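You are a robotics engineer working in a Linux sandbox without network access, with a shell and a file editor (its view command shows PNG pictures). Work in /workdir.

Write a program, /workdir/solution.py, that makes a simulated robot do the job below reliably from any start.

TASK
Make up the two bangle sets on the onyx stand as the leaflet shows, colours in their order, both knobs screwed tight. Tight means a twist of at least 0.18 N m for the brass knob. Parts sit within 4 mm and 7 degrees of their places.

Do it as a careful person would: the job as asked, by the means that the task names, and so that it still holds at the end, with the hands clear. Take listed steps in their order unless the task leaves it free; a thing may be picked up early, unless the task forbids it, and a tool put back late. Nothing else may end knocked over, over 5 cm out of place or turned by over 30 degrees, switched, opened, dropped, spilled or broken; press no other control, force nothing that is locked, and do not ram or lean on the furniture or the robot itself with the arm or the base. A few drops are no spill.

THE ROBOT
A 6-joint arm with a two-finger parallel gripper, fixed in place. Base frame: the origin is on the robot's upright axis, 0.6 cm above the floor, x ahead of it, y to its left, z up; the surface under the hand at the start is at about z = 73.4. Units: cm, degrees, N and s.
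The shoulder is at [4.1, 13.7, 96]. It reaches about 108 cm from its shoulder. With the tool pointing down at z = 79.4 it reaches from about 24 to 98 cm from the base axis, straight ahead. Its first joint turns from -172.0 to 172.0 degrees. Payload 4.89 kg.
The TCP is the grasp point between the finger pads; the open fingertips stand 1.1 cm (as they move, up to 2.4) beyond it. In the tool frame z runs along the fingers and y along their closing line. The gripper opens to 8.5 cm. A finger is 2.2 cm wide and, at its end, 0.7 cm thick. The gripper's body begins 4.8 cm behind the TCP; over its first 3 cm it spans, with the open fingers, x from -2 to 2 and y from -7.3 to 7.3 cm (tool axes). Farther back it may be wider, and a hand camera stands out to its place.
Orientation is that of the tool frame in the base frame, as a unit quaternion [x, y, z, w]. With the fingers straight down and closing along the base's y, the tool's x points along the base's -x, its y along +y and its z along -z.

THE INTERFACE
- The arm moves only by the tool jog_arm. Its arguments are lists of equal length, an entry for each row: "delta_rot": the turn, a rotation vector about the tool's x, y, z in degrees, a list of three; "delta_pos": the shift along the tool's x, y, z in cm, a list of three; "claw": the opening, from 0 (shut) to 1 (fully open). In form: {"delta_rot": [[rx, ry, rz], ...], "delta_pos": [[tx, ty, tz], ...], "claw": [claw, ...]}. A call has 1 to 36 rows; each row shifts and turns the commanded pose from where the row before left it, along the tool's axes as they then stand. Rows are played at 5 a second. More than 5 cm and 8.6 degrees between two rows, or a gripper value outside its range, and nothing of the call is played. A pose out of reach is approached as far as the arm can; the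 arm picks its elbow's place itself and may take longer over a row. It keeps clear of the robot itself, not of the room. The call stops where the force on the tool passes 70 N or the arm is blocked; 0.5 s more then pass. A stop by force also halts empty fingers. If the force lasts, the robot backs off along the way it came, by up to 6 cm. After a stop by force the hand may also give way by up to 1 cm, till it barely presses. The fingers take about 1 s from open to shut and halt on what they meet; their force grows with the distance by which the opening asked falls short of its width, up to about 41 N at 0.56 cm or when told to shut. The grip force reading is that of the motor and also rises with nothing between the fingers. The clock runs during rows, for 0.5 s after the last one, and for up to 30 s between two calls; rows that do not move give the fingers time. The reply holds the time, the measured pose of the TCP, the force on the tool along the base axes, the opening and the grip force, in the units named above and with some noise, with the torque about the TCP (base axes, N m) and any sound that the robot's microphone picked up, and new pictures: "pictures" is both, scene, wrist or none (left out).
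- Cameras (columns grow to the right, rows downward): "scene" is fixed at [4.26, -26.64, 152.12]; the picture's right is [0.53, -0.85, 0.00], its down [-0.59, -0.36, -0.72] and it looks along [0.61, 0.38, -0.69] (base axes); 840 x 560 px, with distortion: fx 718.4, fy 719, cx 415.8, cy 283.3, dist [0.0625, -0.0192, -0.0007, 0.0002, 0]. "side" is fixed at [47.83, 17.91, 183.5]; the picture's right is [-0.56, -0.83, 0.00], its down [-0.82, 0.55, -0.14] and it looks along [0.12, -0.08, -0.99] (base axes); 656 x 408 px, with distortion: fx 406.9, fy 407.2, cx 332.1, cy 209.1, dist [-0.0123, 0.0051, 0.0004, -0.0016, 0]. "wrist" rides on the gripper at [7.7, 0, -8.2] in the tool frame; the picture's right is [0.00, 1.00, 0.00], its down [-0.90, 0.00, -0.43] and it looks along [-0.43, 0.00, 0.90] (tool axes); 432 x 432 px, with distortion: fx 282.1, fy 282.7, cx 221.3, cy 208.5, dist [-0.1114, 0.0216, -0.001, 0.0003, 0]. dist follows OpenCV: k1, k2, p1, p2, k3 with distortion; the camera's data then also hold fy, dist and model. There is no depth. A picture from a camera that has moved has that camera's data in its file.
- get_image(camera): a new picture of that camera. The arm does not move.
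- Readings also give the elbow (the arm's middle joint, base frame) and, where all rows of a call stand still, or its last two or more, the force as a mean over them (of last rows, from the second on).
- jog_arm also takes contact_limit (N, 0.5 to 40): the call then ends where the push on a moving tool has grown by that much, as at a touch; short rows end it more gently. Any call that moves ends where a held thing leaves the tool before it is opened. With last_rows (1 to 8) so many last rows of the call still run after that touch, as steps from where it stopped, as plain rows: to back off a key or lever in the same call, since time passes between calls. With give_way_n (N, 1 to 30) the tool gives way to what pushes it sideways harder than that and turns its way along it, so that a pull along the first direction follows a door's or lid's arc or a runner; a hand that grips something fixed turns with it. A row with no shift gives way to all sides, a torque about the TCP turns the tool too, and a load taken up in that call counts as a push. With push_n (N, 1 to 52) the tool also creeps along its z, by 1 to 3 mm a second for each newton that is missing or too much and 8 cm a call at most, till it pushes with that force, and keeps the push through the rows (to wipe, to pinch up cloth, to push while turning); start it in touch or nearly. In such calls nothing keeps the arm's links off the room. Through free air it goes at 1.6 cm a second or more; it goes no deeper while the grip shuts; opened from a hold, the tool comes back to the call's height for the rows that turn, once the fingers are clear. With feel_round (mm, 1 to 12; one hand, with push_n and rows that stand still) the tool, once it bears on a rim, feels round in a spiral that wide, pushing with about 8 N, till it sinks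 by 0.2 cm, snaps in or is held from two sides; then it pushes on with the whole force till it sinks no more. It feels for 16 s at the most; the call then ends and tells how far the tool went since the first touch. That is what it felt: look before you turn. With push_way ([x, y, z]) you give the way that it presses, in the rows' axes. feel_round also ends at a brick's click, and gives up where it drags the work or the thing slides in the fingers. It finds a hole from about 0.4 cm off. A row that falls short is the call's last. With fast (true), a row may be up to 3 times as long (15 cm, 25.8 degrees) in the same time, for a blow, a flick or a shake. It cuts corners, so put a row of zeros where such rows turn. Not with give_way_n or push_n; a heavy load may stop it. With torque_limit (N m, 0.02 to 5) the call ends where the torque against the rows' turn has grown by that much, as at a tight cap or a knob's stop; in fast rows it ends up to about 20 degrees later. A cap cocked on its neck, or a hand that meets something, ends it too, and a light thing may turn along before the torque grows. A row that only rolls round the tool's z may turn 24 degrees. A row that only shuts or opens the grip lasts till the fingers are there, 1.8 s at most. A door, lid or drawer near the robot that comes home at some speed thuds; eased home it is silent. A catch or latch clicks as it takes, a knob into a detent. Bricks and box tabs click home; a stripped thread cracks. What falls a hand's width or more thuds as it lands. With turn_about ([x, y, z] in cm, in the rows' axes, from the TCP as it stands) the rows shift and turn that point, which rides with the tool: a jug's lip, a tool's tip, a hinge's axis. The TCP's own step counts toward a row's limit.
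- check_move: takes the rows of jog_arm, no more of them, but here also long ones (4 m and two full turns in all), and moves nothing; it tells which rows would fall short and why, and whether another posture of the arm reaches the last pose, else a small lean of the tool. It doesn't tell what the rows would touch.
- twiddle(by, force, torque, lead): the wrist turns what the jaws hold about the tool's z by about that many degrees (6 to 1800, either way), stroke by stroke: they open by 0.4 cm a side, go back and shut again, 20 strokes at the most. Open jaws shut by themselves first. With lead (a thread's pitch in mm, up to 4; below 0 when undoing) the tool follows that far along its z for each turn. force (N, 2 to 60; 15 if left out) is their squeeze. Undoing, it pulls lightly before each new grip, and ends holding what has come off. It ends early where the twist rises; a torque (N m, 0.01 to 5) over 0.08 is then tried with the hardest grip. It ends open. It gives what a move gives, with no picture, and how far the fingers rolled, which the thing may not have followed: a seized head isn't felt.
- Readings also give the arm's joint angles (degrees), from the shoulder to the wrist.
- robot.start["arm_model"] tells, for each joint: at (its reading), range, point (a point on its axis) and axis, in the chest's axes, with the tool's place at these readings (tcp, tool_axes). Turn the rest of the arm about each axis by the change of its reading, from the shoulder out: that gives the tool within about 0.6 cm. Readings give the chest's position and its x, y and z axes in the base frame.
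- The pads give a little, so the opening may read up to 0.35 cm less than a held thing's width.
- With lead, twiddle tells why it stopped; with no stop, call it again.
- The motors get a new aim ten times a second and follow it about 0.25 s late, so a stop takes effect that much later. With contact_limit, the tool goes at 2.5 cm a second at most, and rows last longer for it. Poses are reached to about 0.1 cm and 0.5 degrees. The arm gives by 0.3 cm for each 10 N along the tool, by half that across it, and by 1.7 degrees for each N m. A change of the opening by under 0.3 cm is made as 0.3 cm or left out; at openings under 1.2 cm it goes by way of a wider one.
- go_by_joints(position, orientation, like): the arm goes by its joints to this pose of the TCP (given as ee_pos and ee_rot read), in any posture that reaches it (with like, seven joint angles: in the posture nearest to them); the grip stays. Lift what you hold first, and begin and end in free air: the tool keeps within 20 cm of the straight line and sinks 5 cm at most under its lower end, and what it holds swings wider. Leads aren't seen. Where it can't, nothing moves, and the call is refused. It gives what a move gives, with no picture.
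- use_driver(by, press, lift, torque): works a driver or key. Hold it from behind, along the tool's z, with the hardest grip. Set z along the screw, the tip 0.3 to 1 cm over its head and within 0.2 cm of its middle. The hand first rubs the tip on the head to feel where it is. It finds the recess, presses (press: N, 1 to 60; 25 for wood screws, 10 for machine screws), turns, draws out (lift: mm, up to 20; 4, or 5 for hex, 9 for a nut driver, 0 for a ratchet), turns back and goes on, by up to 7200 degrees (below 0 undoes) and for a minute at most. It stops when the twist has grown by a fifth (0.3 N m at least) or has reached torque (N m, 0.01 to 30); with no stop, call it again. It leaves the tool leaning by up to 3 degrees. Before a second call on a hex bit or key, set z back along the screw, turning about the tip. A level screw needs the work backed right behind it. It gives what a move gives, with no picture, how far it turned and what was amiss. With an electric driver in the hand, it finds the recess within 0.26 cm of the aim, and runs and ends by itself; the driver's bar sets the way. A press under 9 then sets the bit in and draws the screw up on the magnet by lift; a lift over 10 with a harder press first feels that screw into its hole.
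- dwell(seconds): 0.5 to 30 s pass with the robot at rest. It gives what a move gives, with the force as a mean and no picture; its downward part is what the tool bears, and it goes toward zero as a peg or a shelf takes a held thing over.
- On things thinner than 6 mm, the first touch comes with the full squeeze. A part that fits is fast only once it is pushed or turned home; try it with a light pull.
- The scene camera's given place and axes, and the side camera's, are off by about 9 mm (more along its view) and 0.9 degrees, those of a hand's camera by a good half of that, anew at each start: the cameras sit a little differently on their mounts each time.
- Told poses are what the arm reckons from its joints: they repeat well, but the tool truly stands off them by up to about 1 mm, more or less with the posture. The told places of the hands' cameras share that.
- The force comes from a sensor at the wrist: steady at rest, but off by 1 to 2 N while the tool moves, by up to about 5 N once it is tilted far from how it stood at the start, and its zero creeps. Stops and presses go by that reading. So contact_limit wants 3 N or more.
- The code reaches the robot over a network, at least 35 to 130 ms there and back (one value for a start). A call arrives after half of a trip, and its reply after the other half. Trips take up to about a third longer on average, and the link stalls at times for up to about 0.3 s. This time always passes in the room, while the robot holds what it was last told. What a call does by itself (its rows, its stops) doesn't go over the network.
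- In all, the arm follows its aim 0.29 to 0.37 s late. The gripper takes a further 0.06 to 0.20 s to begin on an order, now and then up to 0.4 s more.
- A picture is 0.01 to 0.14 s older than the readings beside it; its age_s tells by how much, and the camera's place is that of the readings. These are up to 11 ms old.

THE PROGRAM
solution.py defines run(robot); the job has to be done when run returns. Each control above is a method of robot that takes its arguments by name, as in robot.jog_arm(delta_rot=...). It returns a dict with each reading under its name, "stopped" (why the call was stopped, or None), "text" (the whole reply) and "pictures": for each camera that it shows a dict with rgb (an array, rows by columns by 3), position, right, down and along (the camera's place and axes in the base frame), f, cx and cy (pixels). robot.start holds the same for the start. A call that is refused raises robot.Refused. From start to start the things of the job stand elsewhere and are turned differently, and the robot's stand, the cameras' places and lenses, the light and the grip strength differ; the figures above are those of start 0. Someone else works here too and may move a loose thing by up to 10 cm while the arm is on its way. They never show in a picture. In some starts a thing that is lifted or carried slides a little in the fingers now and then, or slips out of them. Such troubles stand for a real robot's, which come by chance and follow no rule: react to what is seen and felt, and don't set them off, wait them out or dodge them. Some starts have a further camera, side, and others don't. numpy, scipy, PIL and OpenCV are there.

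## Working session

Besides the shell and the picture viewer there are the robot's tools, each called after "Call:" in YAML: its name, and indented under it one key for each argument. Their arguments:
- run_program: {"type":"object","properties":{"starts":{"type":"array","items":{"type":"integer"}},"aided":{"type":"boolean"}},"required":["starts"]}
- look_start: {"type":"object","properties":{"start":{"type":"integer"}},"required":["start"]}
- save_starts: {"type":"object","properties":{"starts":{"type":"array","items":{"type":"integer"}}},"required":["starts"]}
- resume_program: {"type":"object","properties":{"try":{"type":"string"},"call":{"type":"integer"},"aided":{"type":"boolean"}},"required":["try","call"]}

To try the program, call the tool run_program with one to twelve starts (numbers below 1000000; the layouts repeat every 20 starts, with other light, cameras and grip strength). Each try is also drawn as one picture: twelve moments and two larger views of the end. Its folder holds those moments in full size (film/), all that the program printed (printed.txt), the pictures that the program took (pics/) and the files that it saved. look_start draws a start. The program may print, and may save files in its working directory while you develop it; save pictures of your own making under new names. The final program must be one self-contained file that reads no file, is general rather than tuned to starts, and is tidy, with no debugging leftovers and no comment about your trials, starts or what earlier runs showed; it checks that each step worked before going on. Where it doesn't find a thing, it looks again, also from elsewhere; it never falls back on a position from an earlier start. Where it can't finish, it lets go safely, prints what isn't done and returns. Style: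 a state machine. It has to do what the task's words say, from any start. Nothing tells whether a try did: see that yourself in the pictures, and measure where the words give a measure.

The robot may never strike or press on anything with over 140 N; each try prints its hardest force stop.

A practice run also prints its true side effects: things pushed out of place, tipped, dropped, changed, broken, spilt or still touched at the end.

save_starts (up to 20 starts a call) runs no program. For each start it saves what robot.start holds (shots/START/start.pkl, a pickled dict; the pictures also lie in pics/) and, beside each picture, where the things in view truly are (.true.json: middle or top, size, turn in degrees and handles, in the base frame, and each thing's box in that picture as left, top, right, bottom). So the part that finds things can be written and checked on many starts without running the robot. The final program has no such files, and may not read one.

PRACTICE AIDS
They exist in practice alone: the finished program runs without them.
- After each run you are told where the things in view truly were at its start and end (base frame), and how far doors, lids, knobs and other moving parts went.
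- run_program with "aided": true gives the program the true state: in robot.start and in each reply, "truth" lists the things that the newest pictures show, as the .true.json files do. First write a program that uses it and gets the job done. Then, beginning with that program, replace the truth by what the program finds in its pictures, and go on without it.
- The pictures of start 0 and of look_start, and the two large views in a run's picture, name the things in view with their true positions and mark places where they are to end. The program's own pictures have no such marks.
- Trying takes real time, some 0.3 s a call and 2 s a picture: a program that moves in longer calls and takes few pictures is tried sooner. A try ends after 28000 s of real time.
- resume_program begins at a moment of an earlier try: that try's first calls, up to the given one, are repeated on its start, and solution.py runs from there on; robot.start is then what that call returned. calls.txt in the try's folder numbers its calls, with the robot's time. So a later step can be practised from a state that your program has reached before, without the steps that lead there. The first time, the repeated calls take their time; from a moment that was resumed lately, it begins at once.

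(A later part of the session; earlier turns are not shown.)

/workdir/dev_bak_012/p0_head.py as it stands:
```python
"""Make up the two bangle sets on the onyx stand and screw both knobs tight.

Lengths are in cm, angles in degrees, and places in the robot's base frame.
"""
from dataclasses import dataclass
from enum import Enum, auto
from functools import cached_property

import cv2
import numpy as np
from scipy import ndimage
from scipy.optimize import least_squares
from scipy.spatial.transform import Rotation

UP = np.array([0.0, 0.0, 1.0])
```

```bash
cd /workdir/dev; cat p0_head.py p1_arm.py p2_view.py
```

```text
"""Make up the two bangle sets on the onyx stand and screw both knobs tight.

The job is a state machine. It begins with FIND_STAND, MEASURE_STAND and SURVEY. Each part
then goes through APPROACH, PICK, FIT and CHECK, a knob also through START_THREAD and SCREW.
A step that fails leads to RECOVER. From there a lost part is looked for (SEARCH, SURVEY) and
a badly held one is stood on the table to be taken anew (SET_DOWN). All ends in WITHDRAW, by
way of GIVE_UP where the job cannot be finished.

Lengths are in cm, angles in degrees, and places in the robot's base frame.
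"""
from copy import deepcopy
from dataclasses import dataclass
from enum import Enum, auto
from functools import cached_property

import cv2
import numpy as np
from scipy import ndimage
from scipy.optimize import least_squares
from scipy.spatial.transform import Rotation

UP = np.array([0.0, 0.0, 1.0])


# ---------------------------------------------------------------- geometry

def unit(vector):
    vector = np.asarray(vector, float)
    return vector / np.maximum(np.linalg.norm(vector, axis=-1, keepdims=True), 1e-9)


def heading(degrees):
    """The level unit vector at that angle from the base's x."""
    return np.array([np.cos(np.radians(degrees)), np.sin(np.radians(degrees)), 0.0])


def bearing(vector):
    return np.degrees(np.arctan2(vector[1], vector[0]))


def wrap(degrees):
    return (degrees + 180.0) % 360.0 - 180.0


def at_height(point, z):
    return np.array([point[0], point[1], z])


def apart(first, second):
    """The distance between two points as seen from above."""
    return np.hypot(first[0] - second[0], first[1] - second[1])


def angle_between(first, second):
    return np.degrees(np.arccos(np.clip(unit(first) @ unit(second), -1, 1)))


def tipping(axis):
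    """The shortest turn that takes the upright direction to this axis."""
    about = np.cross(UP, axis)
    angle = np.arctan2(np.linalg.norm(about), axis[2])
    return Rotation.from_rotvec(unit(about + [1e-8, 0, 0]) * angle)


def hand_turn(yaw, back=UP):
    """The tool's orientation with its wrist toward `back` and its camera looking along yaw."""
    return tipping(back) * Rotation.from_euler("z", yaw, degrees=True) * Rotation.from_quat([0, 1, 0, 0])


def leaning(toward, degrees):
    """The upright direction, tipped by so many degrees toward a bearing."""
    return UP * np.cos(np.radians(degrees)) + heading(toward) * np.sin(np.radians(degrees))


def fingertip_reach(gap):
    """How far the fingertips stand beyond the TCP at an opening."""
    return np.interp(gap, [0, 2.6, 4.7, 5.8, 7.2, 8.5], [2.43, 2.41, 2.18, 1.95, 1.58, 1.12])


# --------------------------------------------------------------------- arm

class Setback(Exception):
    """A step did not work; the job looks again and retries it."""


class Arm:
    """Moves the tool between poses, and knows what it can reach."""

    FULL_OPENING = 8.5

    def __init__(self, robot):
        self.robot = robot
        self.opening = self.FULL_OPENING
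        self.note(robot.start)
        self.aim_pos, self.aim_rot = self.pos, self.rot
        model = robot.start["arm_model"]
        point, across = np.array(model["point"]), np.array(model["axis"][1])
        self.shoulder = point[0] + robot.start["chest position"]
        self.upper_arm = np.linalg.norm(np.cross(point[3] - point[1], across))
        self.forearm = np.linalg.norm(np.cross(point[4] - point[3], across))
        self.wrist_offset = (point[6] - point[0]) @ across
        self.wrist_link = (point[5] - point[6]) @ model["axis"][5]
        self.tool_length = (model["tcp"] - point[5]) @ model["axis"][6]
        self.roll_limit = model["range"][6][1] - 3.0

    def note(self, reply):
        self.reply = reply
        self.pos = np.array(reply["ee_pos"], float)
        self.rot = Rotation.from_quat(reply["ee_rot"])
        self.gap = reply["finger_gap"]
        self.at_rest = False

    def rest(self):
        """Let the arm come to rest."""
        if not self.at_rest:
            self.note(self.robot.dwell(seconds=0.5))
            self.at_rest = True

    def swing(self, pos, back=UP):
        """The first joint's angle at a pose, which is also the yaw with an unrolled wrist."""
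        wrist = pos + self.tool_length * back - self.shoulder
        ratio = self.wrist_offset / max(np.hypot(wrist[0], wrist[1]), self.wrist_offset)
        return bearing(wrist) - np.degrees(np.arcsin(ratio))

    def yaw_and_back(self, pos, rot):
        """The arguments of hand_turn for a pose, with the yaw inside the wrist's range."""
        back = -rot.apply(UP)
        yaw = bearing(-(tipping(back).inv() * rot).apply([1, 0, 0]))
        swing = self.swing(pos, back)
        return swing + wrap(yaw - swing), back

    def links(self, pos, rot):
        """The line from the elbow to the back of the tool, or None for a pose out of reach."""
        back = -rot.apply(UP)
        across = heading(self.swing(pos, back) + 90)
        inward = unit(np.cross(back, across))
        behind_tool = pos + self.tool_length * back
        outer_wrist = behind_tool + self.wrist_link * inward
        inner_wrist = outer_wrist - self.wrist_offset * across
        span = np.linalg.norm(inner_wrist - self.shoulder)
        rolled_too_far = rot.apply([1, 0, 0]) @ inward < np.cos(np.radians(self.roll_limit))
        if rolled_too_far or not 18 < span < self.upper_arm + self.forearm - 0.5:
            return None
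        along = (span ** 2 + self.upper_arm ** 2 - self.forearm ** 2) / (2 * span)
        line = (inner_wrist - self.shoulder) / span
        elbow = self.shoulder + along * line + np.sqrt(self.upper_arm ** 2 - along ** 2) * np.cross(line, across)
        return np.array([elbow, inner_wrist, outer_wrist, behind_tool])

    def within_reach(self, pos, rot):
        """The place itself, or else the nearest one toward the robot that the arm reaches."""
        inward = heading(bearing(self.shoulder - pos))
        for pull in np.arange(0.0, 60.0, 0.5):
            if self.links(pos + pull * inward, rot) is not None:
                return pos + pull * inward
        return pos

    def _waypoints(self, pos, rot, step):
        yaw0, back0 = self.yaw_and_back(self.aim_pos, self.aim_rot)
        yaw1, back1 = self.yaw_and_back(pos, rot)
        turn = abs(yaw1 - yaw0) + 1.5 * angle_between(back0, back1)
        count = int(np.ceil(max(np.linalg.norm(pos - self.aim_pos) / step, turn / 8.0, 1)))
        return [(self.aim_pos + t * (pos - self.aim_pos),
                 hand_turn(yaw0 + t * (yaw1 - yaw0), unit(back0 + t * (back1 - back0))))
                for t in np.linspace(0, 1, count + 1)]

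    def move(self, pos, rot=None, step=4.5, touch=None):
        """Go straight to a pose. Tells whether a push of `touch` newtons ended the move."""
        poses = self._waypoints(np.asarray(pos, float), self.aim_rot if rot is None else rot, step)
        limit = {} if touch is None else {"contact_limit": touch}
        for first in range(0, len(poses) - 1, 36):
            rows = list(zip(poses[first:first + 36], poses[first + 1:]))
            self.note(self.robot.jog_arm(
                delta_pos=[r0.inv().apply(p1 - p0).tolist() for (p0, r0), (p1, _) in rows],
                delta_rot=[(r0.inv() * r1).as_rotvec(degrees=True).tolist() for (_, r0), (_, r1) in rows],
                claw=[self.opening / self.FULL_OPENING] * len(rows), **limit))
            why = self.reply["stopped"]
            if why and "as much as was asked" in why:
                line = unit(pos - self.aim_pos)
                self.aim_pos = self.aim_pos + line * ((self.pos - self.aim_pos) @ line)
                return True
            self.aim_pos, self.aim_rot = rows[-1][1]
            if why or np.linalg.norm(self.pos - self.aim_pos) > 2.0:
                self.aim_pos, self.aim_rot = self.pos, self.rot
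                raise Setback(why or "the arm fell short of its aim")
        return False

    def settle(self, pos):
        """Nudge the tool until its measured place is over this one."""
        for _ in range(3):
            if apart(pos, self.pos) < 0.06:
                break
            self.move(self.aim_pos + at_height(pos - self.pos, 0), step=0.5)

    def move_to_height(self, z, **options):
        return self.move(at_height(self.aim_pos, z), **options)

    def rise(self, z, step=4.5):
        """Go up to at least this height, drawing in where the reach ends."""
        while self.aim_pos[2] < z - 0.05:
            goal = at_height(self.aim_pos, z)
            if self.links(goal, self.aim_rot) is None:
                goal = self.within_reach(at_height(goal, min(z, self.aim_pos[2] + 6)), self.aim_rot)
            self.move(goal, step=step)

    def travel(self, pos, rot, clear_z, step=4.5):
        """Go to above a place, at a height that clears the work."""
        self.rise(clear_z, step)
        self.move(self.within_reach(at_height(pos, max(pos[2], clear_z)), rot), rot, step)
        self.rest()
        # The rows are relative, so the reckoned aim is drawn toward the measured pose.
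        self.aim_pos = self.pos
        self.aim_rot = Rotation.from_rotvec(0.3 * (self.rot * self.aim_rot.inv()).as_rotvec()) * self.aim_rot

    def set_opening(self, opening):
        """Work the fingers with the arm at rest."""
        self.opening = min(opening, self.FULL_OPENING)
        self.note(self.robot.jog_arm(delta_pos=[[0, 0, 0]], delta_rot=[[0, 0, 0]],
                                     claw=[self.opening / self.FULL_OPENING]))

    def picture(self, camera="wrist"):
        """A picture taken once the arm has come to rest."""
        self.rest()
        return self.robot.get_image(camera=camera)["pictures"][camera]

    def roll(self, yaw, about, push):
        """Roll the upright tool to a yaw, about a point of its own frame, while it presses down."""
        turn = self.yaw_and_back(self.aim_pos, self.aim_rot)[0] - yaw
        count = int(abs(turn) / 8.4) + 1
        self.note(self.robot.jog_arm(delta_pos=[[0, 0, 0]] * count, delta_rot=[[0, 0, turn / count]] * count,
                                     claw=[self.opening / self.FULL_OPENING] * count,
                                     turn_about=about.tolist(), push_n=push))
        self.aim_pos, self.aim_rot = self.pos, self.rot

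    def screw(self, degrees, torque, pitch):
        """Turn what is between the fingers. Tells whether the twist reached the torque."""
        self.note(self.robot.twiddle(by=degrees, force=20, torque=torque, lead=10 * pitch))
        self.aim_pos, self.aim_rot, self.opening = self.pos, self.rot, self.gap
        return "torque asked" in (self.reply["stopped"] or "")


# ---------------------------------------------------------------- pictures

def finger_pieces(gap):
    """The corners of the convex pieces that make up both fingers, in the tool frame."""
    tip, half = fingertip_reach(gap), gap / 2
    pad = 1.1, [(half, tip), (half + 0.75, tip), (half + 1.4, tip - 0.8), (half + 2.2, tip - 3.8), (half, tip - 3.8)]
    linkage = 1.95, [(half + 0.2, tip - 3.8), (half + 3.3, tip - 4.4), (6.3 + gap / 8.5, -6.0), (0.7, -6.0)]
    return [np.array([[x, side * y, z] for y, z in section for x in (-depth, depth)])
            for side in (-1, 1) for depth, section in (pad, linkage)]


class View:
    """A picture with its camera's lens and pose. `mount` corrects the told pose."""

    def __init__(self, picture, mount=np.zeros(6)):
        self.rgb = np.asarray(picture["rgb"], np.float32)
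        self.focal = np.array([picture["f"], picture.get("fy", picture["f"])])
        self.middle = np.array([picture["cx"], picture["cy"]])
        self.distortion = picture.get("dist", np.zeros(5))
        self.told_pos = np.array(picture["position"], float)
        self.told_rot = Rotation.from_matrix(np.column_stack([picture[k] for k in ("right", "down", "along")]))
        self.clear = np.zeros(self.rgb.shape[:2], np.float32)
        self.clear[3:-3, 3:-3] = 1
        self.remount(mount)

    def remount(self, mount):
        self.pos = self.told_pos + self.told_rot.apply(mount[:3])
        self.axes = (self.told_rot * Rotation.from_rotvec(mount[3:], degrees=True)).as_matrix()

    def paint(self, mask, corners, value, margin):
        """Set a mask's pixels where a convex body appears, and for so many pixels round it."""
        hull = cv2.convexHull(np.round(self.project(corners)).astype(np.int32))
        cv2.fillConvexPoly(mask, hull, value)
        cv2.polylines(mask, [hull], True, value, 2 * margin + 1)

    def hide(self, corners):
        """Leave out of use what lies behind a convex body."""
        self.paint(self.clear, corners, 0, 3)

    @cached_property
    def white(self):
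        """The colour of the lit table."""
        return np.percentile(self.rgb, 85, axis=(0, 1))

    @cached_property
    def plain(self):
        """A mask of the wide stretches without any edge, such as the bare table."""
        log = np.log(self.rgb + 20)
        detail = blur(np.linalg.norm(blur(log, 1.2) - blur(log, 2.6), axis=-1), 1.6)
        busy = ndimage.binary_opening(detail > 0.01 + 1.5 * np.percentile(detail, 20), iterations=2)
        labels, _ = ndimage.label(~busy)
        return np.float32(~busy & (np.bincount(labels.ravel())[labels] > 3000))

    def rays(self, points):
        return (points - self.pos) @ self.axes

    def project(self, points):
        ray = self.rays(points)
        x, y = (np.clip(ray[..., k] / np.maximum(ray[..., 2], 1e-3), -9, 9) for k in (0, 1))
        k1, k2, p1, p2, k3 = self.distortion
        r = np.minimum(x * x + y * y, 2.0)
        radial = 1 + r * (k1 + r * (k2 + r * k3))
        return np.stack([x * radial + 2 * p1 * x * y + p2 * (r + 2 * x * x),
                         y * radial + 2 * p2 * x * y + p1 * (r + 2 * y * y)], -1) * self.focal + self.middle

    def ray_of(self, pixel):
        """The ray, in the camera's axes, that a pixel shows."""
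        seen = ((pixel - self.middle) / self.focal).reshape(1, 1, 2)
        return np.append(cv2.undistortPoints(seen, np.eye(3), np.array(self.distortion, float)), 1.0)

    def on_level(self, rays, z):
        """Where rays, given in the camera's axes, meet a height."""
        way = rays @ self.axes.T
        return self.pos + way * (z - self.pos[2]) / way[..., 2:]

    def colours(self, points):
        """The colours at these points, and which of them are in plain sight."""
        pixels = self.project(points)
        return sample(self.rgb, pixels), sample(self.clear, pixels) > 0.99


def sample(image, pixels):
    """An image's values at pixel places of any shape; zero outside it."""
    flat = np.ascontiguousarray(pixels, np.float32).reshape(1, -1, 2)
    values = [cv2.remap(image, flat[:, k:k + 30000], None, cv2.INTER_LINEAR) for k in range(0, flat.shape[1], 30000)]
    return np.concatenate(values, axis=1).reshape(pixels.shape[:-1] + image.shape[2:])


def blur(image, sigma):
    return cv2.GaussianBlur(np.asarray(image, np.float32), (0, 0), sigma)


def level_grid(middle, half_length, half_width, cell, yaw=0.0):
    """A level grid of points around a place, as rows by columns by 3."""
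    counts = round(half_length / cell), round(half_width / cell)
    along, across = (np.arange(-count, count + 1) * cell for count in counts)
    return middle + along[None, :, None] * heading(yaw) + across[:, None, None] * heading(yaw + 90)


def vertex(before, peak, after):
    """The fraction of a step by which a maximum lies off the middle one of three values."""
    return 0.5 * (before - after) / np.minimum(before - 2 * peak + after, -1e-9)
```

```bash
cd /workdir/dev; cat p3_stand.py p4_parts.py
```

```text
# ------------------------------------------------------------------- stand

SLAB_LENGTH, SLAB_WIDTH, SLAB_HEIGHT = 21.0, 10.2, 2.4
POST_OFFSET, POST_RADIUS, POST_HEIGHT = 5.8, 0.4, 10.4
VEIN_CELL = 0.08


def find_slab(view, near, reach):
    """The best match for the pale green slab around a place: its score, middle and yaw."""
    cell = 0.4
    grid = level_grid(near, reach, reach, cell)
    rgb, seen = view.colours(grid)
    seen &= np.linalg.norm(grid - near, axis=-1) < reach
    if seen.sum() < 500:
        return 0.0, near, 0.0
    log = np.log(rgb + 8)
    green = log @ [-1.5, 2.5, -1.0]
    bright = seen & (log[..., 1] >= np.percentile(log[seen][:, 1], 70))
    green -= np.median(green[bright])
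    pale = log[..., 1] > np.median(log[bright][:, 1]) - 0.9
    onyx = np.float32(np.clip((green - 0.12) / 0.2, 0, 1) * (seen & pale & (green < 1.3)))
    best = 0.0, near, 0.0
    offsets = level_grid(np.zeros(3), 14, 14, cell)
    for yaw in np.arange(0.0, 180.0, 3.0):
        outside = np.maximum(abs(offsets @ heading(yaw)) - SLAB_LENGTH / 2,
                             abs(offsets @ heading(yaw + 90)) - SLAB_WIDTH / 2)
        inner, border = outside <= 0, (outside > 0) & (outside < 2)
        score = cv2.filter2D(onyx, -1, inner / inner.sum() - border / border.sum(), borderType=cv2.BORDER_CONSTANT)
        if score.max() > best[0]:
            best = score.max(), grid.reshape(-1, 3)[score.argmax()], yaw
    return best


def match_veins(pattern, image, reach):
    """Pairs of (column, row) places at which two flattened views of the slab look alike."""
    half, search = 12, int(reach / VEIN_CELL)
    padded = np.pad(image, search)
    pairs = []
    for row in range(half + 18, pattern.shape[0] - half - 17, 12):
        for col in range(half + 18, pattern.shape[1] - half - 17, 12):
            patch = pattern[row - half:row + half + 1, col - half:col + half + 1]
            window = padded[row - half:row + half + 2 * search + 1, col - half:col + half + 2 * search + 1]
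            likeness = cv2.matchTemplate(window, patch, cv2.TM_CCOEFF_NORMED)
            _, best, _, (x, y) = cv2.minMaxLoc(likeness)
            if 0.8 < best < 0.9999 and patch.std() > 0.01 and 0 < min(x, y) and max(x, y) < 2 * search:
                pairs.append([(col, row), (col + x - search + vertex(*likeness[y, x - 1:x + 2]),
                                           row + y - search + vertex(*likeness[y - 1:y + 2, x]))])
    return np.array(pairs).reshape(-1, 2, 2)


class Stand:
    """The stand's pose (the middle of the slab's top, and its yaw), followed by its veins."""

    def __init__(self, middle, yaw):
        self.middle, self.yaw = middle, yaw
        self.pattern = None

    def post(self, index, height=0.0):
        """The point on a post's axis at a height over the slab."""
        return self.middle + POST_OFFSET * heading(self.yaw + 180 * index) + height * UP

    def outside(self, points):
        """How far points lie outside the slab, as seen from above."""
        offsets = points - self.middle
        return np.maximum(abs(offsets @ heading(self.yaw)) - SLAB_LENGTH / 2,
                          abs(offsets @ heading(self.yaw + 90)) - SLAB_WIDTH / 2)

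    @property
    def corners(self):
        """The slab's eight corners."""
        return np.array([self.middle + along * heading(self.yaw) + across * heading(self.yaw + 90) - depth * UP
                         for along in (-SLAB_LENGTH / 2, SLAB_LENGTH / 2)
                         for across in (-SLAB_WIDTH / 2, SLAB_WIDTH / 2) for depth in (0, SLAB_HEIGHT)])

    def grid(self):
        return level_grid(self.middle, SLAB_LENGTH / 2 + 1.2, SLAB_WIDTH / 2 + 1.2, VEIN_CELL, self.yaw)

    def cell_places(self, cells):
        return self.grid()[0, 0] + VEIN_CELL * cells @ [heading(self.yaw), heading(self.yaw + 90)]

    def veins(self, view):
        """The slab's top as seen from above, with light and shade taken out."""
        green = np.log(view.colours(self.grid())[0][..., 1] + 8)
        return np.clip(blur(green, 1.0) - blur(green, 4.0), -0.2, 0.2)

    def calibrate(self, views):
        """The correction of the hand camera's mount that makes these views of the slab agree."""
        mount = np.zeros(6)
        for reach in (4.5, 1.0, 0.4, 0.4):
            pattern, matches = self.veins(views[0]), []
            for view in views[1:]:
                places = self.cell_places(match_veins(pattern, self.veins(view), reach))
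                if len(places) >= 12:
                    matches.append((view, views[0].rays(places[:, 0]), view.rays(places[:, 1])))
            if len(matches) < len(views) - 2:
                raise Setback("the stand's veins do not match between views")

            def misses(values):
                for view in views:
                    view.remount(values)
                z = self.middle[2]
                return [(views[0].on_level(first, z) - view.on_level(second, z))[:, :2].ravel()
                        for view, first, second in matches]

            mount = least_squares(lambda values: np.concatenate(misses(values)), mount, loss="soft_l1", f_scale=0.02).x
            worst = max(np.median(abs(miss)) for miss in misses(mount))
            _, self.middle, yaw = find_slab(views[0], self.middle, 20)
            self.yaw += wrap(2 * (yaw - self.yaw)) / 2
        if worst > 0.1:
            raise Setback("the views of the stand disagree")
        return mount

    def learn(self, views):
        """Measure where the posts stand, and note how the veins lie between them."""
        found = []
        for index in (0, 1):
            foot = self.post(index)
            for reach, cell in ((1.6, 0.1), (0.15, 0.015)):
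                feet = level_grid(foot, reach, reach, cell).reshape(-1, 3)
                foot = feet[np.argmax(sum(post_likeness(view, feet) for view in views))]
            found.append(foot)
        if abs(apart(*found) - 2 * POST_OFFSET) > 0.25:
            raise Setback("the stand's posts were not found")
        self.middle, self.yaw = np.mean(found, axis=0), bearing(found[0] - found[1])
        self.pattern = np.median([self.veins(view) for view in views], axis=0)

    def follow(self, view):
        """Correct the pose from one view. Tells whether the stand is near where it was."""
        before = self.middle, self.yaw
        for reach, tolerance in ((1.6, 0.12), (0.3, 0.05)):
            places = self.cell_places(match_veins(self.pattern, self.veins(view), reach)) - self.middle
            old, new = (places[..., 0] + 1j * places[..., 1]).T
            agreeing = np.zeros(len(old), bool)
            for first in range(len(old)):
                second = (first + len(old) // 2) % len(old)
                turn = np.exp(1j * np.angle((new[second] - new[first]) * np.conj(old[second] - old[first])))
                near = abs(new - new[first] - turn * (old - old[first])) < tolerance
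                agreeing = max(agreeing, near, key=np.sum)
            if agreeing.sum() < 8:
                self.middle, self.yaw = before
                return False
            old, new = old[agreeing], new[agreeing]
            angle = np.angle(np.vdot(old - old.mean(), new - new.mean()))
            shift = new.mean() - np.exp(1j * angle) * old.mean()
            self.middle, self.yaw = self.middle + [shift.real, shift.imag, 0], self.yaw + np.degrees(angle)
        return True

    def find_again(self, view):
        """Look for the stand after it has been moved. Tells whether it was found."""
        before = self.middle, self.yaw
        _, middle, yaw = find_slab(view, self.middle, 28)
        for turn in (0, 180, -8, 172, 8, 188):
            self.middle, self.yaw = middle, yaw + turn
            if self.follow(view):
                return True
        self.middle, self.yaw = before
        return False


def post_likeness(view, feet):
    """How strongly a view shows the two edges of a post standing at each of these places."""
    sideways = unit(np.cross(feet - view.pos, UP))[:, None]
    axis = feet[:, None] + np.linspace(1.0, POST_HEIGHT - 1.4, 24)[:, None] * UP
    score = 0.0
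    for side in (-1, 1):
        inner, seen = view.colours(axis + side * (POST_RADIUS - 0.08) * sideways)
        outer, _ = view.colours(axis + side * (POST_RADIUS + 0.08) * sideways)
        score += np.mean(seen * np.sqrt(np.linalg.norm(inner - outer, axis=-1)), axis=1)
    return score * min(apart(view.pos, feet.mean(axis=0)) / 8, 1)


# ------------------------------------------------------------------- parts

SETS = (("gold", "red", "white", "white", "red", "gold"),
        ("blue", "pink", "green", "green", "pink", "blue"))
ROLL_RADIUS, ROLL_HEIGHT = 2.38, 9.2
BANGLE_HEIGHTS = {"gold": 1.6, "red": 1.3, "white": 1.2, "blue": 1.6, "pink": 1.3, "green": 1.2}

# Each part is a set of tubes round its axis: inner radius, outer radius, lower end, upper end.
TUBES = {"roll": [(0.0, ROLL_RADIUS, 0.0, 8.65), (0.0, 2.07, 8.65, ROLL_HEIGHT)],
         "knob": [(0.0, 2.75, 0.0, 0.12), (0.0, 1.48, 0.12, 2.05), (0.0, 0.7, 2.05, 2.6)],
         **{colour: [(2.56, 2.85, 0.0, height)] for colour, height in BANGLE_HEIGHTS.items()}}
SPOKES = np.array([heading(angle) for angle in range(0, 360, 6)])
LEVEL = np.eye(3)[:2]


def name_of(kind):
    return f"{kind} bangle" if kind in BANGLE_HEIGHTS else kind


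@dataclass(eq=False)
class Part:
    """A roll, knob or bangle: the middle of its underside, its axis, and how well it was seen."""

    kind: str
    foot: np.ndarray
    axis: np.ndarray
    score: float = 0.0

    @property
    def name(self):
        return name_of(self.kind)

    @property
    def height(self):
        return TUBES[self.kind][-1][3]

    @property
    def middle(self):
        return self.foot + self.axis * self.height / 2

    @property
    def corners(self):
        """Points whose hull holds the part."""
        spokes = tipping(self.axis).apply(SPOKES[::3])
        return np.concatenate([self.foot + outer * spokes + z * self.axis
                               for _, outer, low, high in TUBES[self.kind] for z in (low, high)])

    def moved(self, shift, turn=Rotation.identity()):
        """The part shifted, and turned about its middle."""
        axis = turn.apply(self.axis)
        return Part(self.kind, self.middle + shift - axis * self.height / 2, axis, self.score)

    def out_of(self, pos, rot):
        """The part in the base frame, from the frame of a tool at this pose."""
        return Part(self.kind, pos + rot.apply(self.foot), rot.apply(self.axis), self.score)

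    def into(self, pos, rot):
        """The part in the frame of a tool at this pose."""
        return self.out_of(-rot.inv().apply(pos), rot.inv())

    def covers(self, eye, points):
        """Which lines of sight from the eye through these points meet the part."""
        start, way = eye - self.foot, points - eye
        start_z, way_z = start @ self.axis, way @ self.axis + 1e-9
        a, b, c = np.sum(way * way, -1) - way_z ** 2 + 1e-6, way @ start - way_z * start_z, start @ start - start_z ** 2
        met = np.zeros(points.shape[:-1], bool)
        for inner, outer, low, high in TUBES[self.kind]:
            ends = np.sort([(low - start_z) / way_z, (high - start_z) / way_z], axis=0)
            steps = np.stack([np.clip(-b / a, *ends), *ends])
            squares = a * steps ** 2 + 2 * b * steps + c
            met |= (squares[0] <= outer ** 2) & (squares[1:].max(axis=0) >= inner ** 2)
        return met

    def outline(self, eye):
        """Points on the part's outline as seen from the eye, and the outward direction at each."""
        spokes = tipping(self.axis).apply(SPOKES)
        sideways = unit(np.cross(self.axis, eye - self.foot))
        toward = np.cross(sideways, self.axis)
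        points, tangents = [], []
        for inner, outer, low, high in TUBES[self.kind]:
            for radius in filter(None, (inner, outer)):
                for z in (low, high):
                    points.append(self.foot + z * self.axis + radius * spokes)
                    tangents.append(np.cross(self.axis, spokes))
            share = outer / max((eye - self.foot) @ toward, 1e-6)
            for side in (-1, 1) if share < 1 else ():
                flank = self.foot + outer * (share * toward + side * np.sqrt(1 - share ** 2) * sideways)
                points.append(flank + np.arange(low + 0.15, high, 0.3)[:, None] * self.axis)
                tangents.append(np.tile(self.axis, (len(points[-1]), 1)))
        points = np.concatenate(points)
        normals = unit(np.cross(np.concatenate(tangents), points - eye))
        side = self.covers(eye, points - 0.01 * normals).astype(int) - self.covers(eye, points + 0.01 * normals)
        if self.kind == "white":
            # Its top hardly stands out from the table, but does from its own walls.
            side[(side == 0) & ((points - self.foot) @ self.axis > self.height - 0.01)] = 1
        return points[side != 0], (normals * side[:, None])[side != 0]


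def pixel_normals(view, points, normals):
    """The outline's pixels, its outward directions in the picture, and the pixels per cm along them."""
    pixels = view.project(points)
    steps = (view.project(points + 0.01 * normals) - pixels) / 0.01
    return pixels, unit(steps), np.linalg.norm(steps, axis=-1)


def contrast(inner, outer):
    """How unlike two colours are, from 0 to 1, whatever the brightness of the light."""
    step = inner - outer
    grey = step.mean(axis=-1, keepdims=True)
    size = np.linalg.norm(2 * step - grey, axis=-1) / ((inner + outer).mean(axis=-1) + 40)
    return size / (size + 0.15)


def best_fit(views, guesses, shifts, spread):
    """Of these guesses at each of these shifts, the one whose outline lies best on the pictures' edges."""
    fits = []
    for part in guesses:
        scores = 0.0
        for view in views:
            points, normals = part.outline(view.pos)
            _, outward, scale = pixel_normals(view, points, normals)
            outward = outward * np.maximum(spread * scale, 1.0)[:, None]
            pixels = view.project(points + shifts[:, None])
            seen = sample(view.clear, pixels)
            edges = contrast(sample(view.rgb, pixels - outward), sample(view.rgb, pixels + outward))
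            scores += (edges * seen).sum(axis=1) / np.maximum(seen.sum(axis=1), 0.6 * len(points))
        fits.append(Part(part.kind, part.foot + shifts[scores.argmax()], part.axis, scores.max() / len(views)))
    return best_of(fits)


def best_of(parts):
    return max(parts, key=lambda part: part.score)


def refine(views, part, shifts, turns=()):
    """Draw the outline onto the nearest edges, free along `shifts` and about `turns`.

    The result's score is the share of the visible outline that lies on an edge.
    """
    offsets = np.arange(-3.0, 3.01, 0.5)
    for width in (2.0, 1.5, 1.0, 1.0, 1.0):
        rows, misses, weights, hits = [], [], [], []
        for view in views:
            points, normals = part.outline(view.pos)
            pixels, outward, scale = pixel_normals(view, points, normals)
            seen = sample(view.clear, pixels) > 0.99
            line = pixels[:, None] + offsets[:, None] * outward[:, None]
            step = sample(view.rgb, line - 0.7 * outward[:, None]) - sample(view.rgb, line + 0.7 * outward[:, None])
            edge = np.linalg.norm(2 * step - step.mean(axis=-1, keepdims=True), axis=-1)
            peaks = edge[:, 1:-1] * (edge[:, 1:-1] >= np.maximum(edge[:, :-2], edge[:, 2:]))
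            at = 1 + np.argmax(peaks / (1 + (offsets[1:-1] / width / 1.5) ** 2), axis=1)
            before, peak, after = (edge[np.arange(len(at)), at + k] for k in (-1, 0, 1))
            miss = offsets[at] + 0.5 * np.clip(vertex(before, peak, after), -1, 1)
            strength = peak / (sample(view.rgb, pixels).mean(axis=-1) + 20)
            moves = [normals @ way for way in shifts] + [np.cross(points - part.middle, normals) @ way for way in turns]
            rows.append(np.column_stack(moves) * scale[:, None])
            misses.append(miss)
            weights.append(seen * strength / (strength + 0.3) / np.sqrt(1 + (miss / width * 1.5) ** 2))
            hits.append(np.sum(seen * (abs(miss) < 1.0) * (strength > 0.15)) / max(seen.sum(), 0.5 * len(seen)))
        rows, misses, weights = map(np.concatenate, (rows, misses, weights))
        rows = rows * weights[:, None]
        change = np.linalg.solve(rows.T @ rows + 20 * np.eye(rows.shape[1]), rows.T @ (misses * weights))
        part = part.moved(change[:len(shifts)] @ shifts,
                          Rotation.from_rotvec(change[len(shifts):] @ np.reshape(turns, (-1, 3))))
    part.score = np.mean(hits)
    return part
```

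```bash
cd /workdir/dev; cat p5_spot.py p6_table.py; cat t27.py
```

```text
# ----------------------------------------------------------- finding parts

# Colours against the table, as log red over green and log green over blue.
CHROMA = np.array([[1.0, 0.0], [-1.0, 1.0], [0.0, -1.0]])
TINTS = {"gold": (0.33, 0.8), "red": (0.95, 0.03), "white": (0.03, 0.06),
         "blue": (-0.2, -0.7), "pink": (0.55, -0.28), "green": (-0.7, 0.45)}
# The share of a part's outline that has to lie on edges.
LEAST_SCORES = {**dict.fromkeys(TINTS, 0.35), "white": 0.45, "roll": 0.55, "knob": 0.82}


def level_shifts(reach, cell):
    return level_grid(np.zeros(3), reach, reach, cell).reshape(-1, 3)


def round_things(view, z):
    """Places at which the picture's edges run round a circle about as wide as a bangle."""
    cell, reach = 0.25, 1.1 * (view.pos[2] - z)
    grid = level_grid(at_height(view.pos, z + 0.7), reach, reach, cell)
    rgb, seen = view.colours(grid)
    down, right = np.gradient(blur(np.log(rgb + 20), 0.7), axis=(0, 1))
    edges = np.sum((right + 1j * down) ** 2, axis=-1)
    edges *= ndimage.binary_erosion(seen, iterations=2) / (abs(edges) + 0.004)
    offsets = level_grid(np.zeros(3), 3.4, 3.4, cell) @ [1, 1j, 0]
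    band = abs(abs(offsets) - 2.75) < 0.5
    kernel = band * np.exp(2j * np.angle(offsets)) / band.sum()
    score = sum(cv2.filter2D(np.float32(half(edges)), -1, np.float32(half(kernel))) for half in (np.real, np.imag))
    places = grid[(score == ndimage.maximum_filter(score, 13)) & (score > 0.3)]
    return [at_height(place, z) for place in places if view.colours(place + 3.0 * SPOKES)[1].mean() > 0.8]


def like_velvet(colours):
    """Which of these colours, given as shares of the table's, are a dark grey."""
    red, yellow = np.moveaxis(np.log(colours + 0.04) @ CHROMA, -1, 0)
    return (colours.mean(axis=-1) < 0.42) & (abs(red - 0.05) < 0.25) & (abs(yellow) < 0.3)


def dark_things(view, z):
    """For each dark patch of the picture, the places where it might be a standing roll."""
    dark = like_velvet(blur(view.rgb, 1.0) / view.white) * view.clear
    pixels_per_cm = view.focal[0] / (view.pos[2] - z)
    labels, count = ndimage.label(ndimage.distance_transform_edt(blur(dark, 2.0) > 0.5) > 1.1 * pixels_per_cm)
    for label in range(1, count + 1):
        ray = view.ray_of(np.argwhere(labels == label).mean(axis=0)[::-1])
        places = [at_height(view.on_level(ray, z + share * ROLL_HEIGHT), z) for share in (0.5, 0.85)]
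        if apart(places[0], view.pos) < 1.2 * (view.pos[2] - z):
            yield places


def log_colours(view, points):
    rgb, seen = view.colours(points)
    return np.log(rgb[seen if seen.any() else ~seen] + 8)


def nearest_tint(logs):
    """The bangle colour that is most like the stronger half of these log colours."""
    chroma = logs @ CHROMA
    strength = np.linalg.norm(chroma, axis=1)
    tint = np.median(chroma[strength >= np.median(strength)], axis=0)
    return min(TINTS, key=lambda colour: np.linalg.norm(tint - TINTS[colour]))


def ground_round(view, part):
    """Points just beyond a part's outline, on what lies behind it."""
    spokes = tipping(unit(view.pos - part.middle)).apply(SPOKES)
    extent = ((part.corners - part.middle) @ spokes.T).max(axis=0)
    return part.middle + (extent[:, None] + 1.6) * spokes


def kind_by_colour(view, part):
    """What the colours at a part's place say that it is; None for none of the parts."""
    spokes = tipping(part.axis).apply(SPOKES)
    table = np.median(log_colours(view, ground_round(view, part)), axis=0)
    core = np.median(log_colours(view, part.middle + np.concatenate([0.5 * spokes, 1.1 * spokes])), axis=0) - table
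    red, yellow = core @ CHROMA
    if part.kind == "roll":
        return "roll" if core.mean() < -0.6 and abs(red) < 0.25 and yellow < 0.2 else None
    if part.kind == "knob":
        return "knob" if yellow > 0.45 and 0.1 < red < 0.6 else None
    rim = np.concatenate([part.foot + 2.7 * spokes + share * part.height * part.axis for share in (0.65, 0.9)])
    rim = log_colours(view, rim) - table
    colour = nearest_tint(rim)
    return None if np.hypot(red, yellow) > 0.45 or (colour == "white" and np.median(rim) < -0.7) else colour


def convincing(view, part):
    """Whether a fitted outline is mostly in sight and lies on enough edges to be the part."""
    return part.score > LEAST_SCORES[part.kind] and view.colours(part.outline(view.pos)[0])[1].mean() > 0.7


def spot_parts(view, z):
    """The parts that a view shows standing on a surface at this height."""
    guesses = [best_fit([view], [Part(kind, place, UP)], level_shifts(0.75, 0.125), 0.1)
               for place in round_things(view, z) for kind in ("red", "knob")]
    guesses += [best_fit([view], [Part("roll", place, UP) for place in places], level_shifts(1.8, 0.3), 0.25)
                for places in dark_things(view, z)]
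    found = []
    for part in guesses:
        kind = kind_by_colour(view, part)
        if kind and sample(view.plain, view.project(ground_round(view, part))).mean() > 0.25:
            found.append(refine([view], Part(kind, part.foot, UP), LEVEL))
    return [part for part in found if convincing(view, part)]


def coloured_like(view, kind):
    """A mask of the pixels that have the colour of this kind of part."""
    colours = blur(view.rgb, 1.0) / view.white
    if kind == "roll":
        return like_velvet(colours) * view.clear
    chroma, tint = np.log(colours + 0.04) @ CHROMA, np.array(TINTS.get(kind, TINTS["gold"]))
    alike = (chroma @ tint > 0.75 * tint @ tint) & (unit(chroma) @ unit(tint) > 0.96)
    return (alike | (np.linalg.norm(chroma - tint, axis=-1) < 0.15)) * (1 - view.plain) * view.clear


def resting(kind, place, axis):
    """A part that lies with this axis on a surface, with its middle over a place of that surface."""
    part = Part(kind, place - axis * TUBES[kind][-1][3] / 2, axis)
    return part.moved((place[2] - part.corners[:, 2].min()) * UP)


def spot_fallen(views, kind, places):
    """The best match for a part of this kind that lies any way up on one of these places."""
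    votes, sightings = 0.0, 1.0
    for view in views:
        pixels = view.project(places + 1.5 * UP)
        pixels_per_cm = view.focal[0] / (view.pos[2] - places[:, 2].min())
        votes += np.sqrt(sample(blur(coloured_like(view, kind), 1.6 * pixels_per_cm), pixels))
        sightings += sample(view.clear, pixels)
    votes /= sightings
    axes = [leaning(toward, tilt) for tilt in range(0, 91 if kind in BANGLE_HEIGHTS else 181, 18)
            for toward in np.linspace(0, 360, 1 + round(19 * np.sin(np.radians(tilt))), endpoint=False)]
    fits = []
    for _ in range(4):
        place = places[votes.argmax()]
        votes[(np.linalg.norm(places - place, axis=1) < 5) & (places[:, 2] == place[2])] = 0
        for cell in (0.45, 0.15):
            guesses = [resting(kind, place, axis) for axis in axes]
            part = best_fit(views, guesses, level_shifts(5 * cell, cell), 0.7 * cell)
            place = at_height(part.middle, place[2])
        for _ in range(3):
            part = refine(views, part, np.eye(3), np.eye(3))
        part.score *= abs(part.corners[:, 2].min() - place[2]) < 0.6
        fits.append(part)
    return best_of(fits)


def shows_stack(view, foot, height):
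    """Whether a roll stands here that is covered by bangles up to this height, and bare above it."""
    levels = np.arange(0.2, ROLL_HEIGHT, 0.2)
    facing = bearing(view.pos - foot)
    near_side = ROLL_RADIUS * np.array([heading(facing + turn) for turn in range(-40, 41, 4)])
    rgb, _ = view.colours(foot + near_side + levels[:, None, None] * UP)
    bare = like_velvet(rgb / view.white).mean(axis=1)
    covered_below = height == 0 or bare[abs(height - 0.8 - levels) < 0.35].mean() < 0.6
    return covered_below and bare[levels > height + 0.75].min() > 0.4


# ------------------------------------------------------ planning the grasps

@dataclass
class Grip:
    """How a kind of part is held: the opening before, the width felt, and the fingertips' height."""

    opening: float
    width: float
    tip_height: float


GRIPS = {"roll": Grip(7.4, 4.8, 6.2), "knob": Grip(5.0, 3.0, 0.62),
         **{colour: Grip(7.4, 5.75, 0.35) for colour in BANGLE_HEIGHTS}}
FLANGE_GRIP = Grip(7.4, 5.5, 0.0)


def from_the_top(part, rot):
    return angle_between(part.axis, -rot.apply(UP)) < 50


def grip_for(part, rot):
    return GRIPS[part.kind] if part.kind != "knob" or from_the_top(part, rot) else FLANGE_GRIP


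def hand_balls(opening):
    """Balls that enclose the fingers, the gripper and its camera: x, y, z in the tool frame, and radius."""
    tip, half = fingertip_reach(opening), opening / 2
    finger = [(-0.6, half + 0.4, tip - 0.5, 0.5), (0.6, half + 0.4, tip - 0.5, 0.5), (0, half + 0.9, tip - 2.0, 1.2),
              (0, half + 1.4, tip - 4.4, 2.0), (0, 5.0, -6.2, 2.2)]
    body = [(0, 0, -9.5, 4.0), (0, 0, -15, 4.2), (0, 0, -21, 4.5), (8.2, 0, -9.3, 2.8), (5.5, 0, -12, 2.0)]
    return np.array([(x, side * y, z, radius) for side in (-1, 1) for x, y, z, radius in finger] + body)


def grasp_place(part, rot):
    """Where the TCP has to be to take a part with the tool turned so."""
    across, back = rot.apply([1, 0, 0]), -rot.apply(UP)
    grip = grip_for(part, rot)
    if not from_the_top(part, rot):
        return part.foot + {"roll": 0.7, "knob": 0.03}.get(part.kind, 0.5) * part.height * part.axis + 0.9 * back
    # Slanting fingers reach past the axis, and keep their lower corner at the usual height.
    slope = across @ part.axis
    height = grip.tip_height + (1.1 - 1.2 * abs(slope)) * abs(slope)
    fingertips = part.foot + height * part.axis + 1.2 * slope * across
    return fingertips + fingertip_reach(grip.width) * back


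def cylinder_distance(points, foot, axis, radius, height):
    along = (points - foot) @ axis
    out = np.linalg.norm(points - foot - along[:, None] * axis, axis=1) - radius
    beyond = abs(along - height / 2) - height / 2
    return np.hypot(np.maximum(out, 0), np.maximum(beyond, 0)) + np.minimum(np.maximum(out, beyond), 0)


class Table:
    """The loose parts round the stand, and where the air over them has been seen to be free."""

    def __init__(self, arm, stand):
        self.arm, self.stand = arm, stand
        self.z = stand.middle[2] - SLAB_HEIGHT
        self.parts, self.sights, self.places_seen = [], [], []

    def note(self, view):
        """Take in a view, and give the parts that it shows. A part's score adds up over the views."""
        found = [part for part in spot_parts(view, self.z) if self.stand.outside(part.middle) > 1.0]
        free = view.plain.copy()
        for body in found + [self.stand]:
            view.paint(free, body.corners, 1, 8)
        free = free * view.clear > 0
        room = ndimage.distance_transform_edt(free) - ndimage.distance_transform_edt(~free)
        self.sights.append((view, np.float32(room)))
        for part in found:
            same = [old for old in self.parts if old.kind == part.kind and apart(old.middle, part.middle) < 2]
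            score = part.score + sum(old.score for old in same)
            self.parts = [old for old in self.parts if old not in same] + [Part(part.kind, part.foot, UP, score)]
            if same:
                self.places_seen.append(part.foot)
        return found

    def loose(self, kind):
        return [part for part in self.parts if part.kind == kind]

    def find_fallen(self, views, kind, near, reach, known):
        """The best match for a part that lies any way up on the table or the slab, other than the known ones."""
        views = deepcopy(views)
        for view in views:
            for part in known:
                view.hide(part.corners)
        places = level_grid(at_height(near, self.z), reach, reach, 0.5).reshape(-1, 3)
        places[self.stand.outside(places) < 0, 2] += SLAB_HEIGHT
        part = spot_fallen(views, kind, places)
        if angle_between(part.axis, UP) < 5 and part.foot[2] < self.z + 0.6:
            return Part(kind, at_height(part.foot, self.z), UP, part.score)
        return part

    def forget(self, place):
        self.parts = [part for part in self.parts if apart(part.middle, place) > 3]

    def known_distance(self, points):
        """How far points are from the stand and the loose parts."""
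        above = points[:, 2] - self.stand.middle[2]
        distances = [np.maximum(self.stand.outside(points), above)]
        distances += [cylinder_distance(points, self.stand.post(index), UP, 2.9, POST_HEIGHT + 0.5) for index in (0, 1)]
        distances += [cylinder_distance(points, part.foot, part.axis, TUBES[part.kind][0][1], part.height)
                      for part in self.parts]
        return np.min(distances, axis=0)

    def free_distance(self, points):
        """How much free air some view shows round each point, with nothing but the table behind it."""
        distance = np.full(len(points), -2.0)
        for view, room in self.sights:
            pixels = view.project(points)
            seen = sample(view.clear, pixels) > 0
            distance[seen] = np.maximum(distance, sample(room, pixels) * view.rays(points)[:, 2] / view.focal[0])[seen]
        return distance

    def risk(self, pos, rot, opening):
        """A measure of how near the hand and arm come to anything at a pose; endless if out of reach."""
        outward = heading(bearing(pos - self.arm.shoulder))
        links = self.arm.links(pos, rot)
        if links is None or any(self.arm.links(pos + outward + z * UP, rot) is None for z in (0, 5)):
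            return np.inf
        balls = hand_balls(opening)
        hand, radii = pos + rot.apply(balls[:, :3]), balls[:, 3]
        limbs = np.concatenate([np.linspace(a, b, count) for a, b, count in zip(links, links[1:], (20, 4, 4))])
        heights = hand[:, 2] - self.z
        gaps = np.concatenate([self.known_distance(hand) - radii, self.known_distance(limbs) - 4.5,
                               limbs[:, 2] - self.z - 6.0, heights - radii + (radii < 2)])
        unseen = np.maximum(radii + 0.5 - self.free_distance(hand), 0)
        return 10 * np.sum(np.maximum(1.2 - gaps, 0) ** 2) + unseen ** 2 @ np.interp(heights, [8, 16], [0.5, 0])

    def plan_grasp(self, part, failed):
        """The safest orientation for taking a part, unlike those that have failed, and its risk."""
        swing = self.arm.swing(part.foot)
        square = [hand_turn(swing + turn, part.axis) for turn in range(-165, 166, 15)]
        if angle_between(part.axis, UP) < 5:
            leans = [(swing + turn, -lean) for lean in range(8, 49, 4) for turn in range(-50, 51, 10)]
        else:
            leans = [(bearing(part.axis), lean) for lean in range(-45, 46, 5)]
        slanting = [hand_turn(way + flip, leaning(way, lean)) for way, lean in leans for flip in (0, 180)]
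        best, least = None, np.inf
        for rot in square + slanting:
            yaw, back = self.arm.yaw_and_back(part.foot, rot)
            slant = angle_between(back, part.axis)
            cost = 0.006 * abs(yaw - swing) + (slant > 4) * (10 + 0.15 * slant)
            cost += sum(25 * np.exp(-(np.degrees((rot * other.inv()).magnitude()) / 25) ** 2) for other in failed)
            if cost < least and angle_between(back, UP) < 50:
                risk = self.risk(grasp_place(part, rot), rot, grip_for(part, rot).opening)
                if cost + risk < least:
                    best, least = (rot, risk), cost + risk
        if best is None:
            raise Setback(f"the {part.name} is out of reach")
        return best

    def plan_setting_down(self, held):
        """The safest pose that stands a held part on a free spot, as upright as the hand can lean."""
        on_table = cv2.convexHull(np.float32(self.places_seen + list(self.stand.corners))[:, :2].copy())
        spots = level_grid(at_height(self.stand.middle, self.z), 30, 30, 1.5).reshape(-1, 3)
        spots = np.array([spot for spot in spots if 45 < apart(spot, self.arm.shoulder) < 82
                          and cv2.pointPolygonTest(on_table, spot[:2], True) > 1.5])
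        if not len(spots):
            raise Setback("there is no free spot on the table")
        room = np.minimum(self.known_distance(spots + 0.5 * UP), self.free_distance(spots) + 1.0)
        lean = np.clip(np.degrees(np.arctan2(held.axis[0], -held.axis[2])), -48, 48)
        best, least = None, np.inf
        for index in np.argsort(-room)[:60:4]:
            for turn in range(-160, 161, 20):
                yaw = self.arm.swing(spots[index]) + turn
                rot = hand_turn(yaw, leaning(yaw, lean))
                pos = spots[index] - at_height(rot.apply(held.foot), rot.apply(held.corners)[:, 2].min())
                cost = self.risk(pos, rot, self.arm.gap + 2) + max(8 - room[index], 0) ** 2 + 0.004 * abs(turn)
                if cost < least:
                    best, least = (pos, rot), cost
        if best is None:
            raise Setback("there is no free spot on the table")
        return best
from an import *
R={};Y={}
for n,L,a,b,h,v0,v in inhand(runs('010','011','012','013','021')):
    if v.gap<1: continue
    p=h.out_of(v.hp,v.hr); M=v.hr.as_matrix().T; x=true_part(v,p)
    g=best_fit([v],[p],level_shifts(1.5,.06)[:,:2]@M[::2],.08); row=[]
    for sh in (M[::2],M):
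        u,m=(refine([v],q,sh) for q in (p,g)); s=m if m.score>u.score+.05 else u
        row+=[s.score,*(M@(s.middle-(x['centre'] if x else p.middle)))]
    R.setdefault(h.kind if h.kind in('roll','knob','white') else 'b',[]).append(row); Y.setdefault(n,[]).append(M[1]@(s.middle-p.middle))
for k,X in R.items(): print(k,len(X)); print(np.percentile(X,[0,5,50,95,100],axis=0))
print({n[2:]:(round(float(np.mean(y)),2),round(float(np.std(y)),2)) for n,y in Y.items()})
```

```bash
cd /workdir/dev; cat an.py | head -80; time python t27.py
```

```text
from t4 import *
import glob,os
from numpy import array, float32
def notes(n): return pickle.load(open(f'../runs/{n}/notes.pkl','rb'))[0]
def view_at(L,i,mount):
    last=[d for t,n,k,d in L[:i+1] if 'ee_pos' in d][-1]; d=L[i][3]
    v=View(d['pictures']['wrist'],mount); v.tag=L[i][0]; v.truth=d.get('truth'); v.i=i
    v.hp=np.array(last['ee_pos']); v.hr=Rotation.from_quat(last['ee_rot']); v.gap=last['finger_gap']
    for c in finger_pieces(v.gap): v.hide(v.hp+v.hr.apply(c))
    return v
def views_of(L,N): return [view_at(L,i,N['mount']) for i in range(N['n0'],N['n1']) if L[i][1]=='get_image' and 'wrist' in L[i][3]['pictures']]
def calls(L,a,b):
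    for i in range(a,min(b,len(L))):
        t,n,k,d=L[i]
        if 'ee_pos' not in d: print(i,t,n); continue
        r=Rotation.from_quat(d['ee_rot']); bk=-r.apply(UP)
        print(i,t,n[:5],len(k.get('claw',[])),k.get('contact_limit',''),d['time_s'],np.array(d['ee_pos']),'y%.0f l%.1f'%(bearing(-r.apply([1,0,0])),np.degrees(np.arccos(min(1,bk[2])))),'g',d['finger_gap'],np.round(d['force']).astype(int),d.get('fingers rolled',''),(d['stopped'] or '')[:50],d.get('heard',''))
def label(v,s=None):
    im=v.rgb.astype(np.uint8).copy(); cv2.putText(im,s or f'{v.i} {v.tag}',(3,16),0,.6,(0,0,255),2); return im
def moves(L):
    prev=None
    for i,(t,n,k,d) in enumerate(L):
        if 'truth' not in d or not d.get('pictures'): continue
        cur=[(x['name'],tuple(x['centre']),x.get('tilt')) for x in d['truth']]
        if prev is None: prev=cur; continue
        for c in cur:
            if min([np.linalg.norm(np.subtract(c[1],p[1])) for p in prev if p[0]==c[0]]+[9])>.35:
                prev.append(c)
                if not t.startswith(('fit','check')): print('  moved',i,t,c)
def true_part(v,p):
    c=[x for x in v.truth if kind(x['name'])==p.kind]
    if not c: return None
    x=min(c,key=lambda x:np.linalg.norm(x['centre']-p.middle))
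    return x if np.linalg.norm(x['centre']-p.middle)<3 else None
def inhand(names):
    for n in names:
        L=load(n); NS=notes(n)
        for a,b in zip(NS,NS[1:]):
            if a['tag'].startswith('pick') and b['tag'].startswith('fit') and views_of(L,b):
                yield n,L,a,b,Part(**a['held']),views_of(L,a)[-1],views_of(L,b)[0]
def runs(*pre): return [os.path.basename(p) for q in pre for p in sorted(glob.glob(f'../runs/{q}*'))]
class _R: pass
def rebuild(n,upto,L=None):
    L=L or load(n); r=_R(); r.start=L[0][3]; T=None
    for N in notes(n):
        if N['n0']>=upto: break
        if N['tag'].startswith(('survey','approach','recover')):
            T=T or Table(Arm(r),Stand(*N['stand']))
            if N['tag'].startswith('survey'): T.sights=[]
            for v in views_of(L,N): T.note(v)
        if T: T.parts=[Part(**p) for p in N['parts']]
        last=N
    return T,last
roll 47
[[ 0.28 -0.11 -0.1  -0.28  0.97 -0.1  -0.1  -0.1 ]
 [ 0.51 -0.09 -0.07 -0.08  0.97 -0.06 -0.08 -0.09]
 [ 0.96  0.    0.02  0.01  1.    0.01  0.02  0.  ]
 [ 1.    0.12  0.11  0.13  1.    0.08  0.12  0.12]
 [ 1.    0.22  0.14  0.16  1.    0.13  0.16  0.16]]
b 188
[[ 0.49 -0.14 -0.14 -0.11  0.51 -0.15 -0.14 -0.22]
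 [ 0.53 -0.08 -0.08 -0.04  0.54 -0.07 -0.08 -0.05]
 [ 0.62  0.03  0.01  0.04  0.66  0.03  0.01  0.05]
 [ 0.74  0.11  0.1   0.17  0.8   0.12  0.11  0.17]
 [ 0.82  0.18  0.18  0.24  0.98  0.18  0.22  0.23]]
white 38
[[ 0.39 -0.09 -0.13 -0.18  0.5  -0.09 -0.11 -0.18]
 [ 0.44 -0.05 -0.07 -0.13  0.52 -0.04 -0.07 -0.17]
 [ 0.57  0.05  0.   -0.02  0.6   0.06  0.   -0.03]
 [ 0.64  0.13  0.08  0.06  0.68  0.13  0.15  0.05]
 [ 0.68  0.14  0.13  0.09  0.7   0.15  0.17  0.08]]
knob 46
[[ 0.51 -0.08 -0.1  -0.03  0.88 -0.09 -0.11 -0.02]
 [ 0.61 -0.07 -0.03 -0.01  0.9  -0.06 -0.07 -0.01]
 [ 0.86  0.03 -0.    0.07  0.96  0.04  0.02  0.07]
 [ 0.97  0.1   0.04  0.2   1.    0.1   0.09  0.15]
 [ 1.    0.12  0.14  0.25  1.    0.12  0.19  0.24]]
{'0_start1': (0.04, 0.02), '0_start3': (0.01, 0.01), '0_start6': (-0.03, 0.02), '0_start7': (-0.0, 0.01), '1_start10': (-0.02, 0.02), '1_start13': (0.06, 0.02), '1_start14': (0.02, 0.02), '1_start2': (0.0, 0.01), '1_start4': (0.02, 0.02), '1_start5': (-0.04, 0.01), '1_start8': (0.03, 0.02), '1_start9': (-0.08, 0.02), '2_start11': (-0.01, 0.02), '2_start12': (0.01, 0.02), '2_start15': (-0.01, 0.01), '2_start16': (0.03, 0.01), '3_start17': (-0.02, 0.02), '3_start18': (0.0, 0.02), '3_start19': (0.04, 0.02), '1_start21': (0.07, 0.02), '1_start32': (-0.0, 0.02)}
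real	0m22.486s
user	0m22.290s
sys	0m0.384s
```

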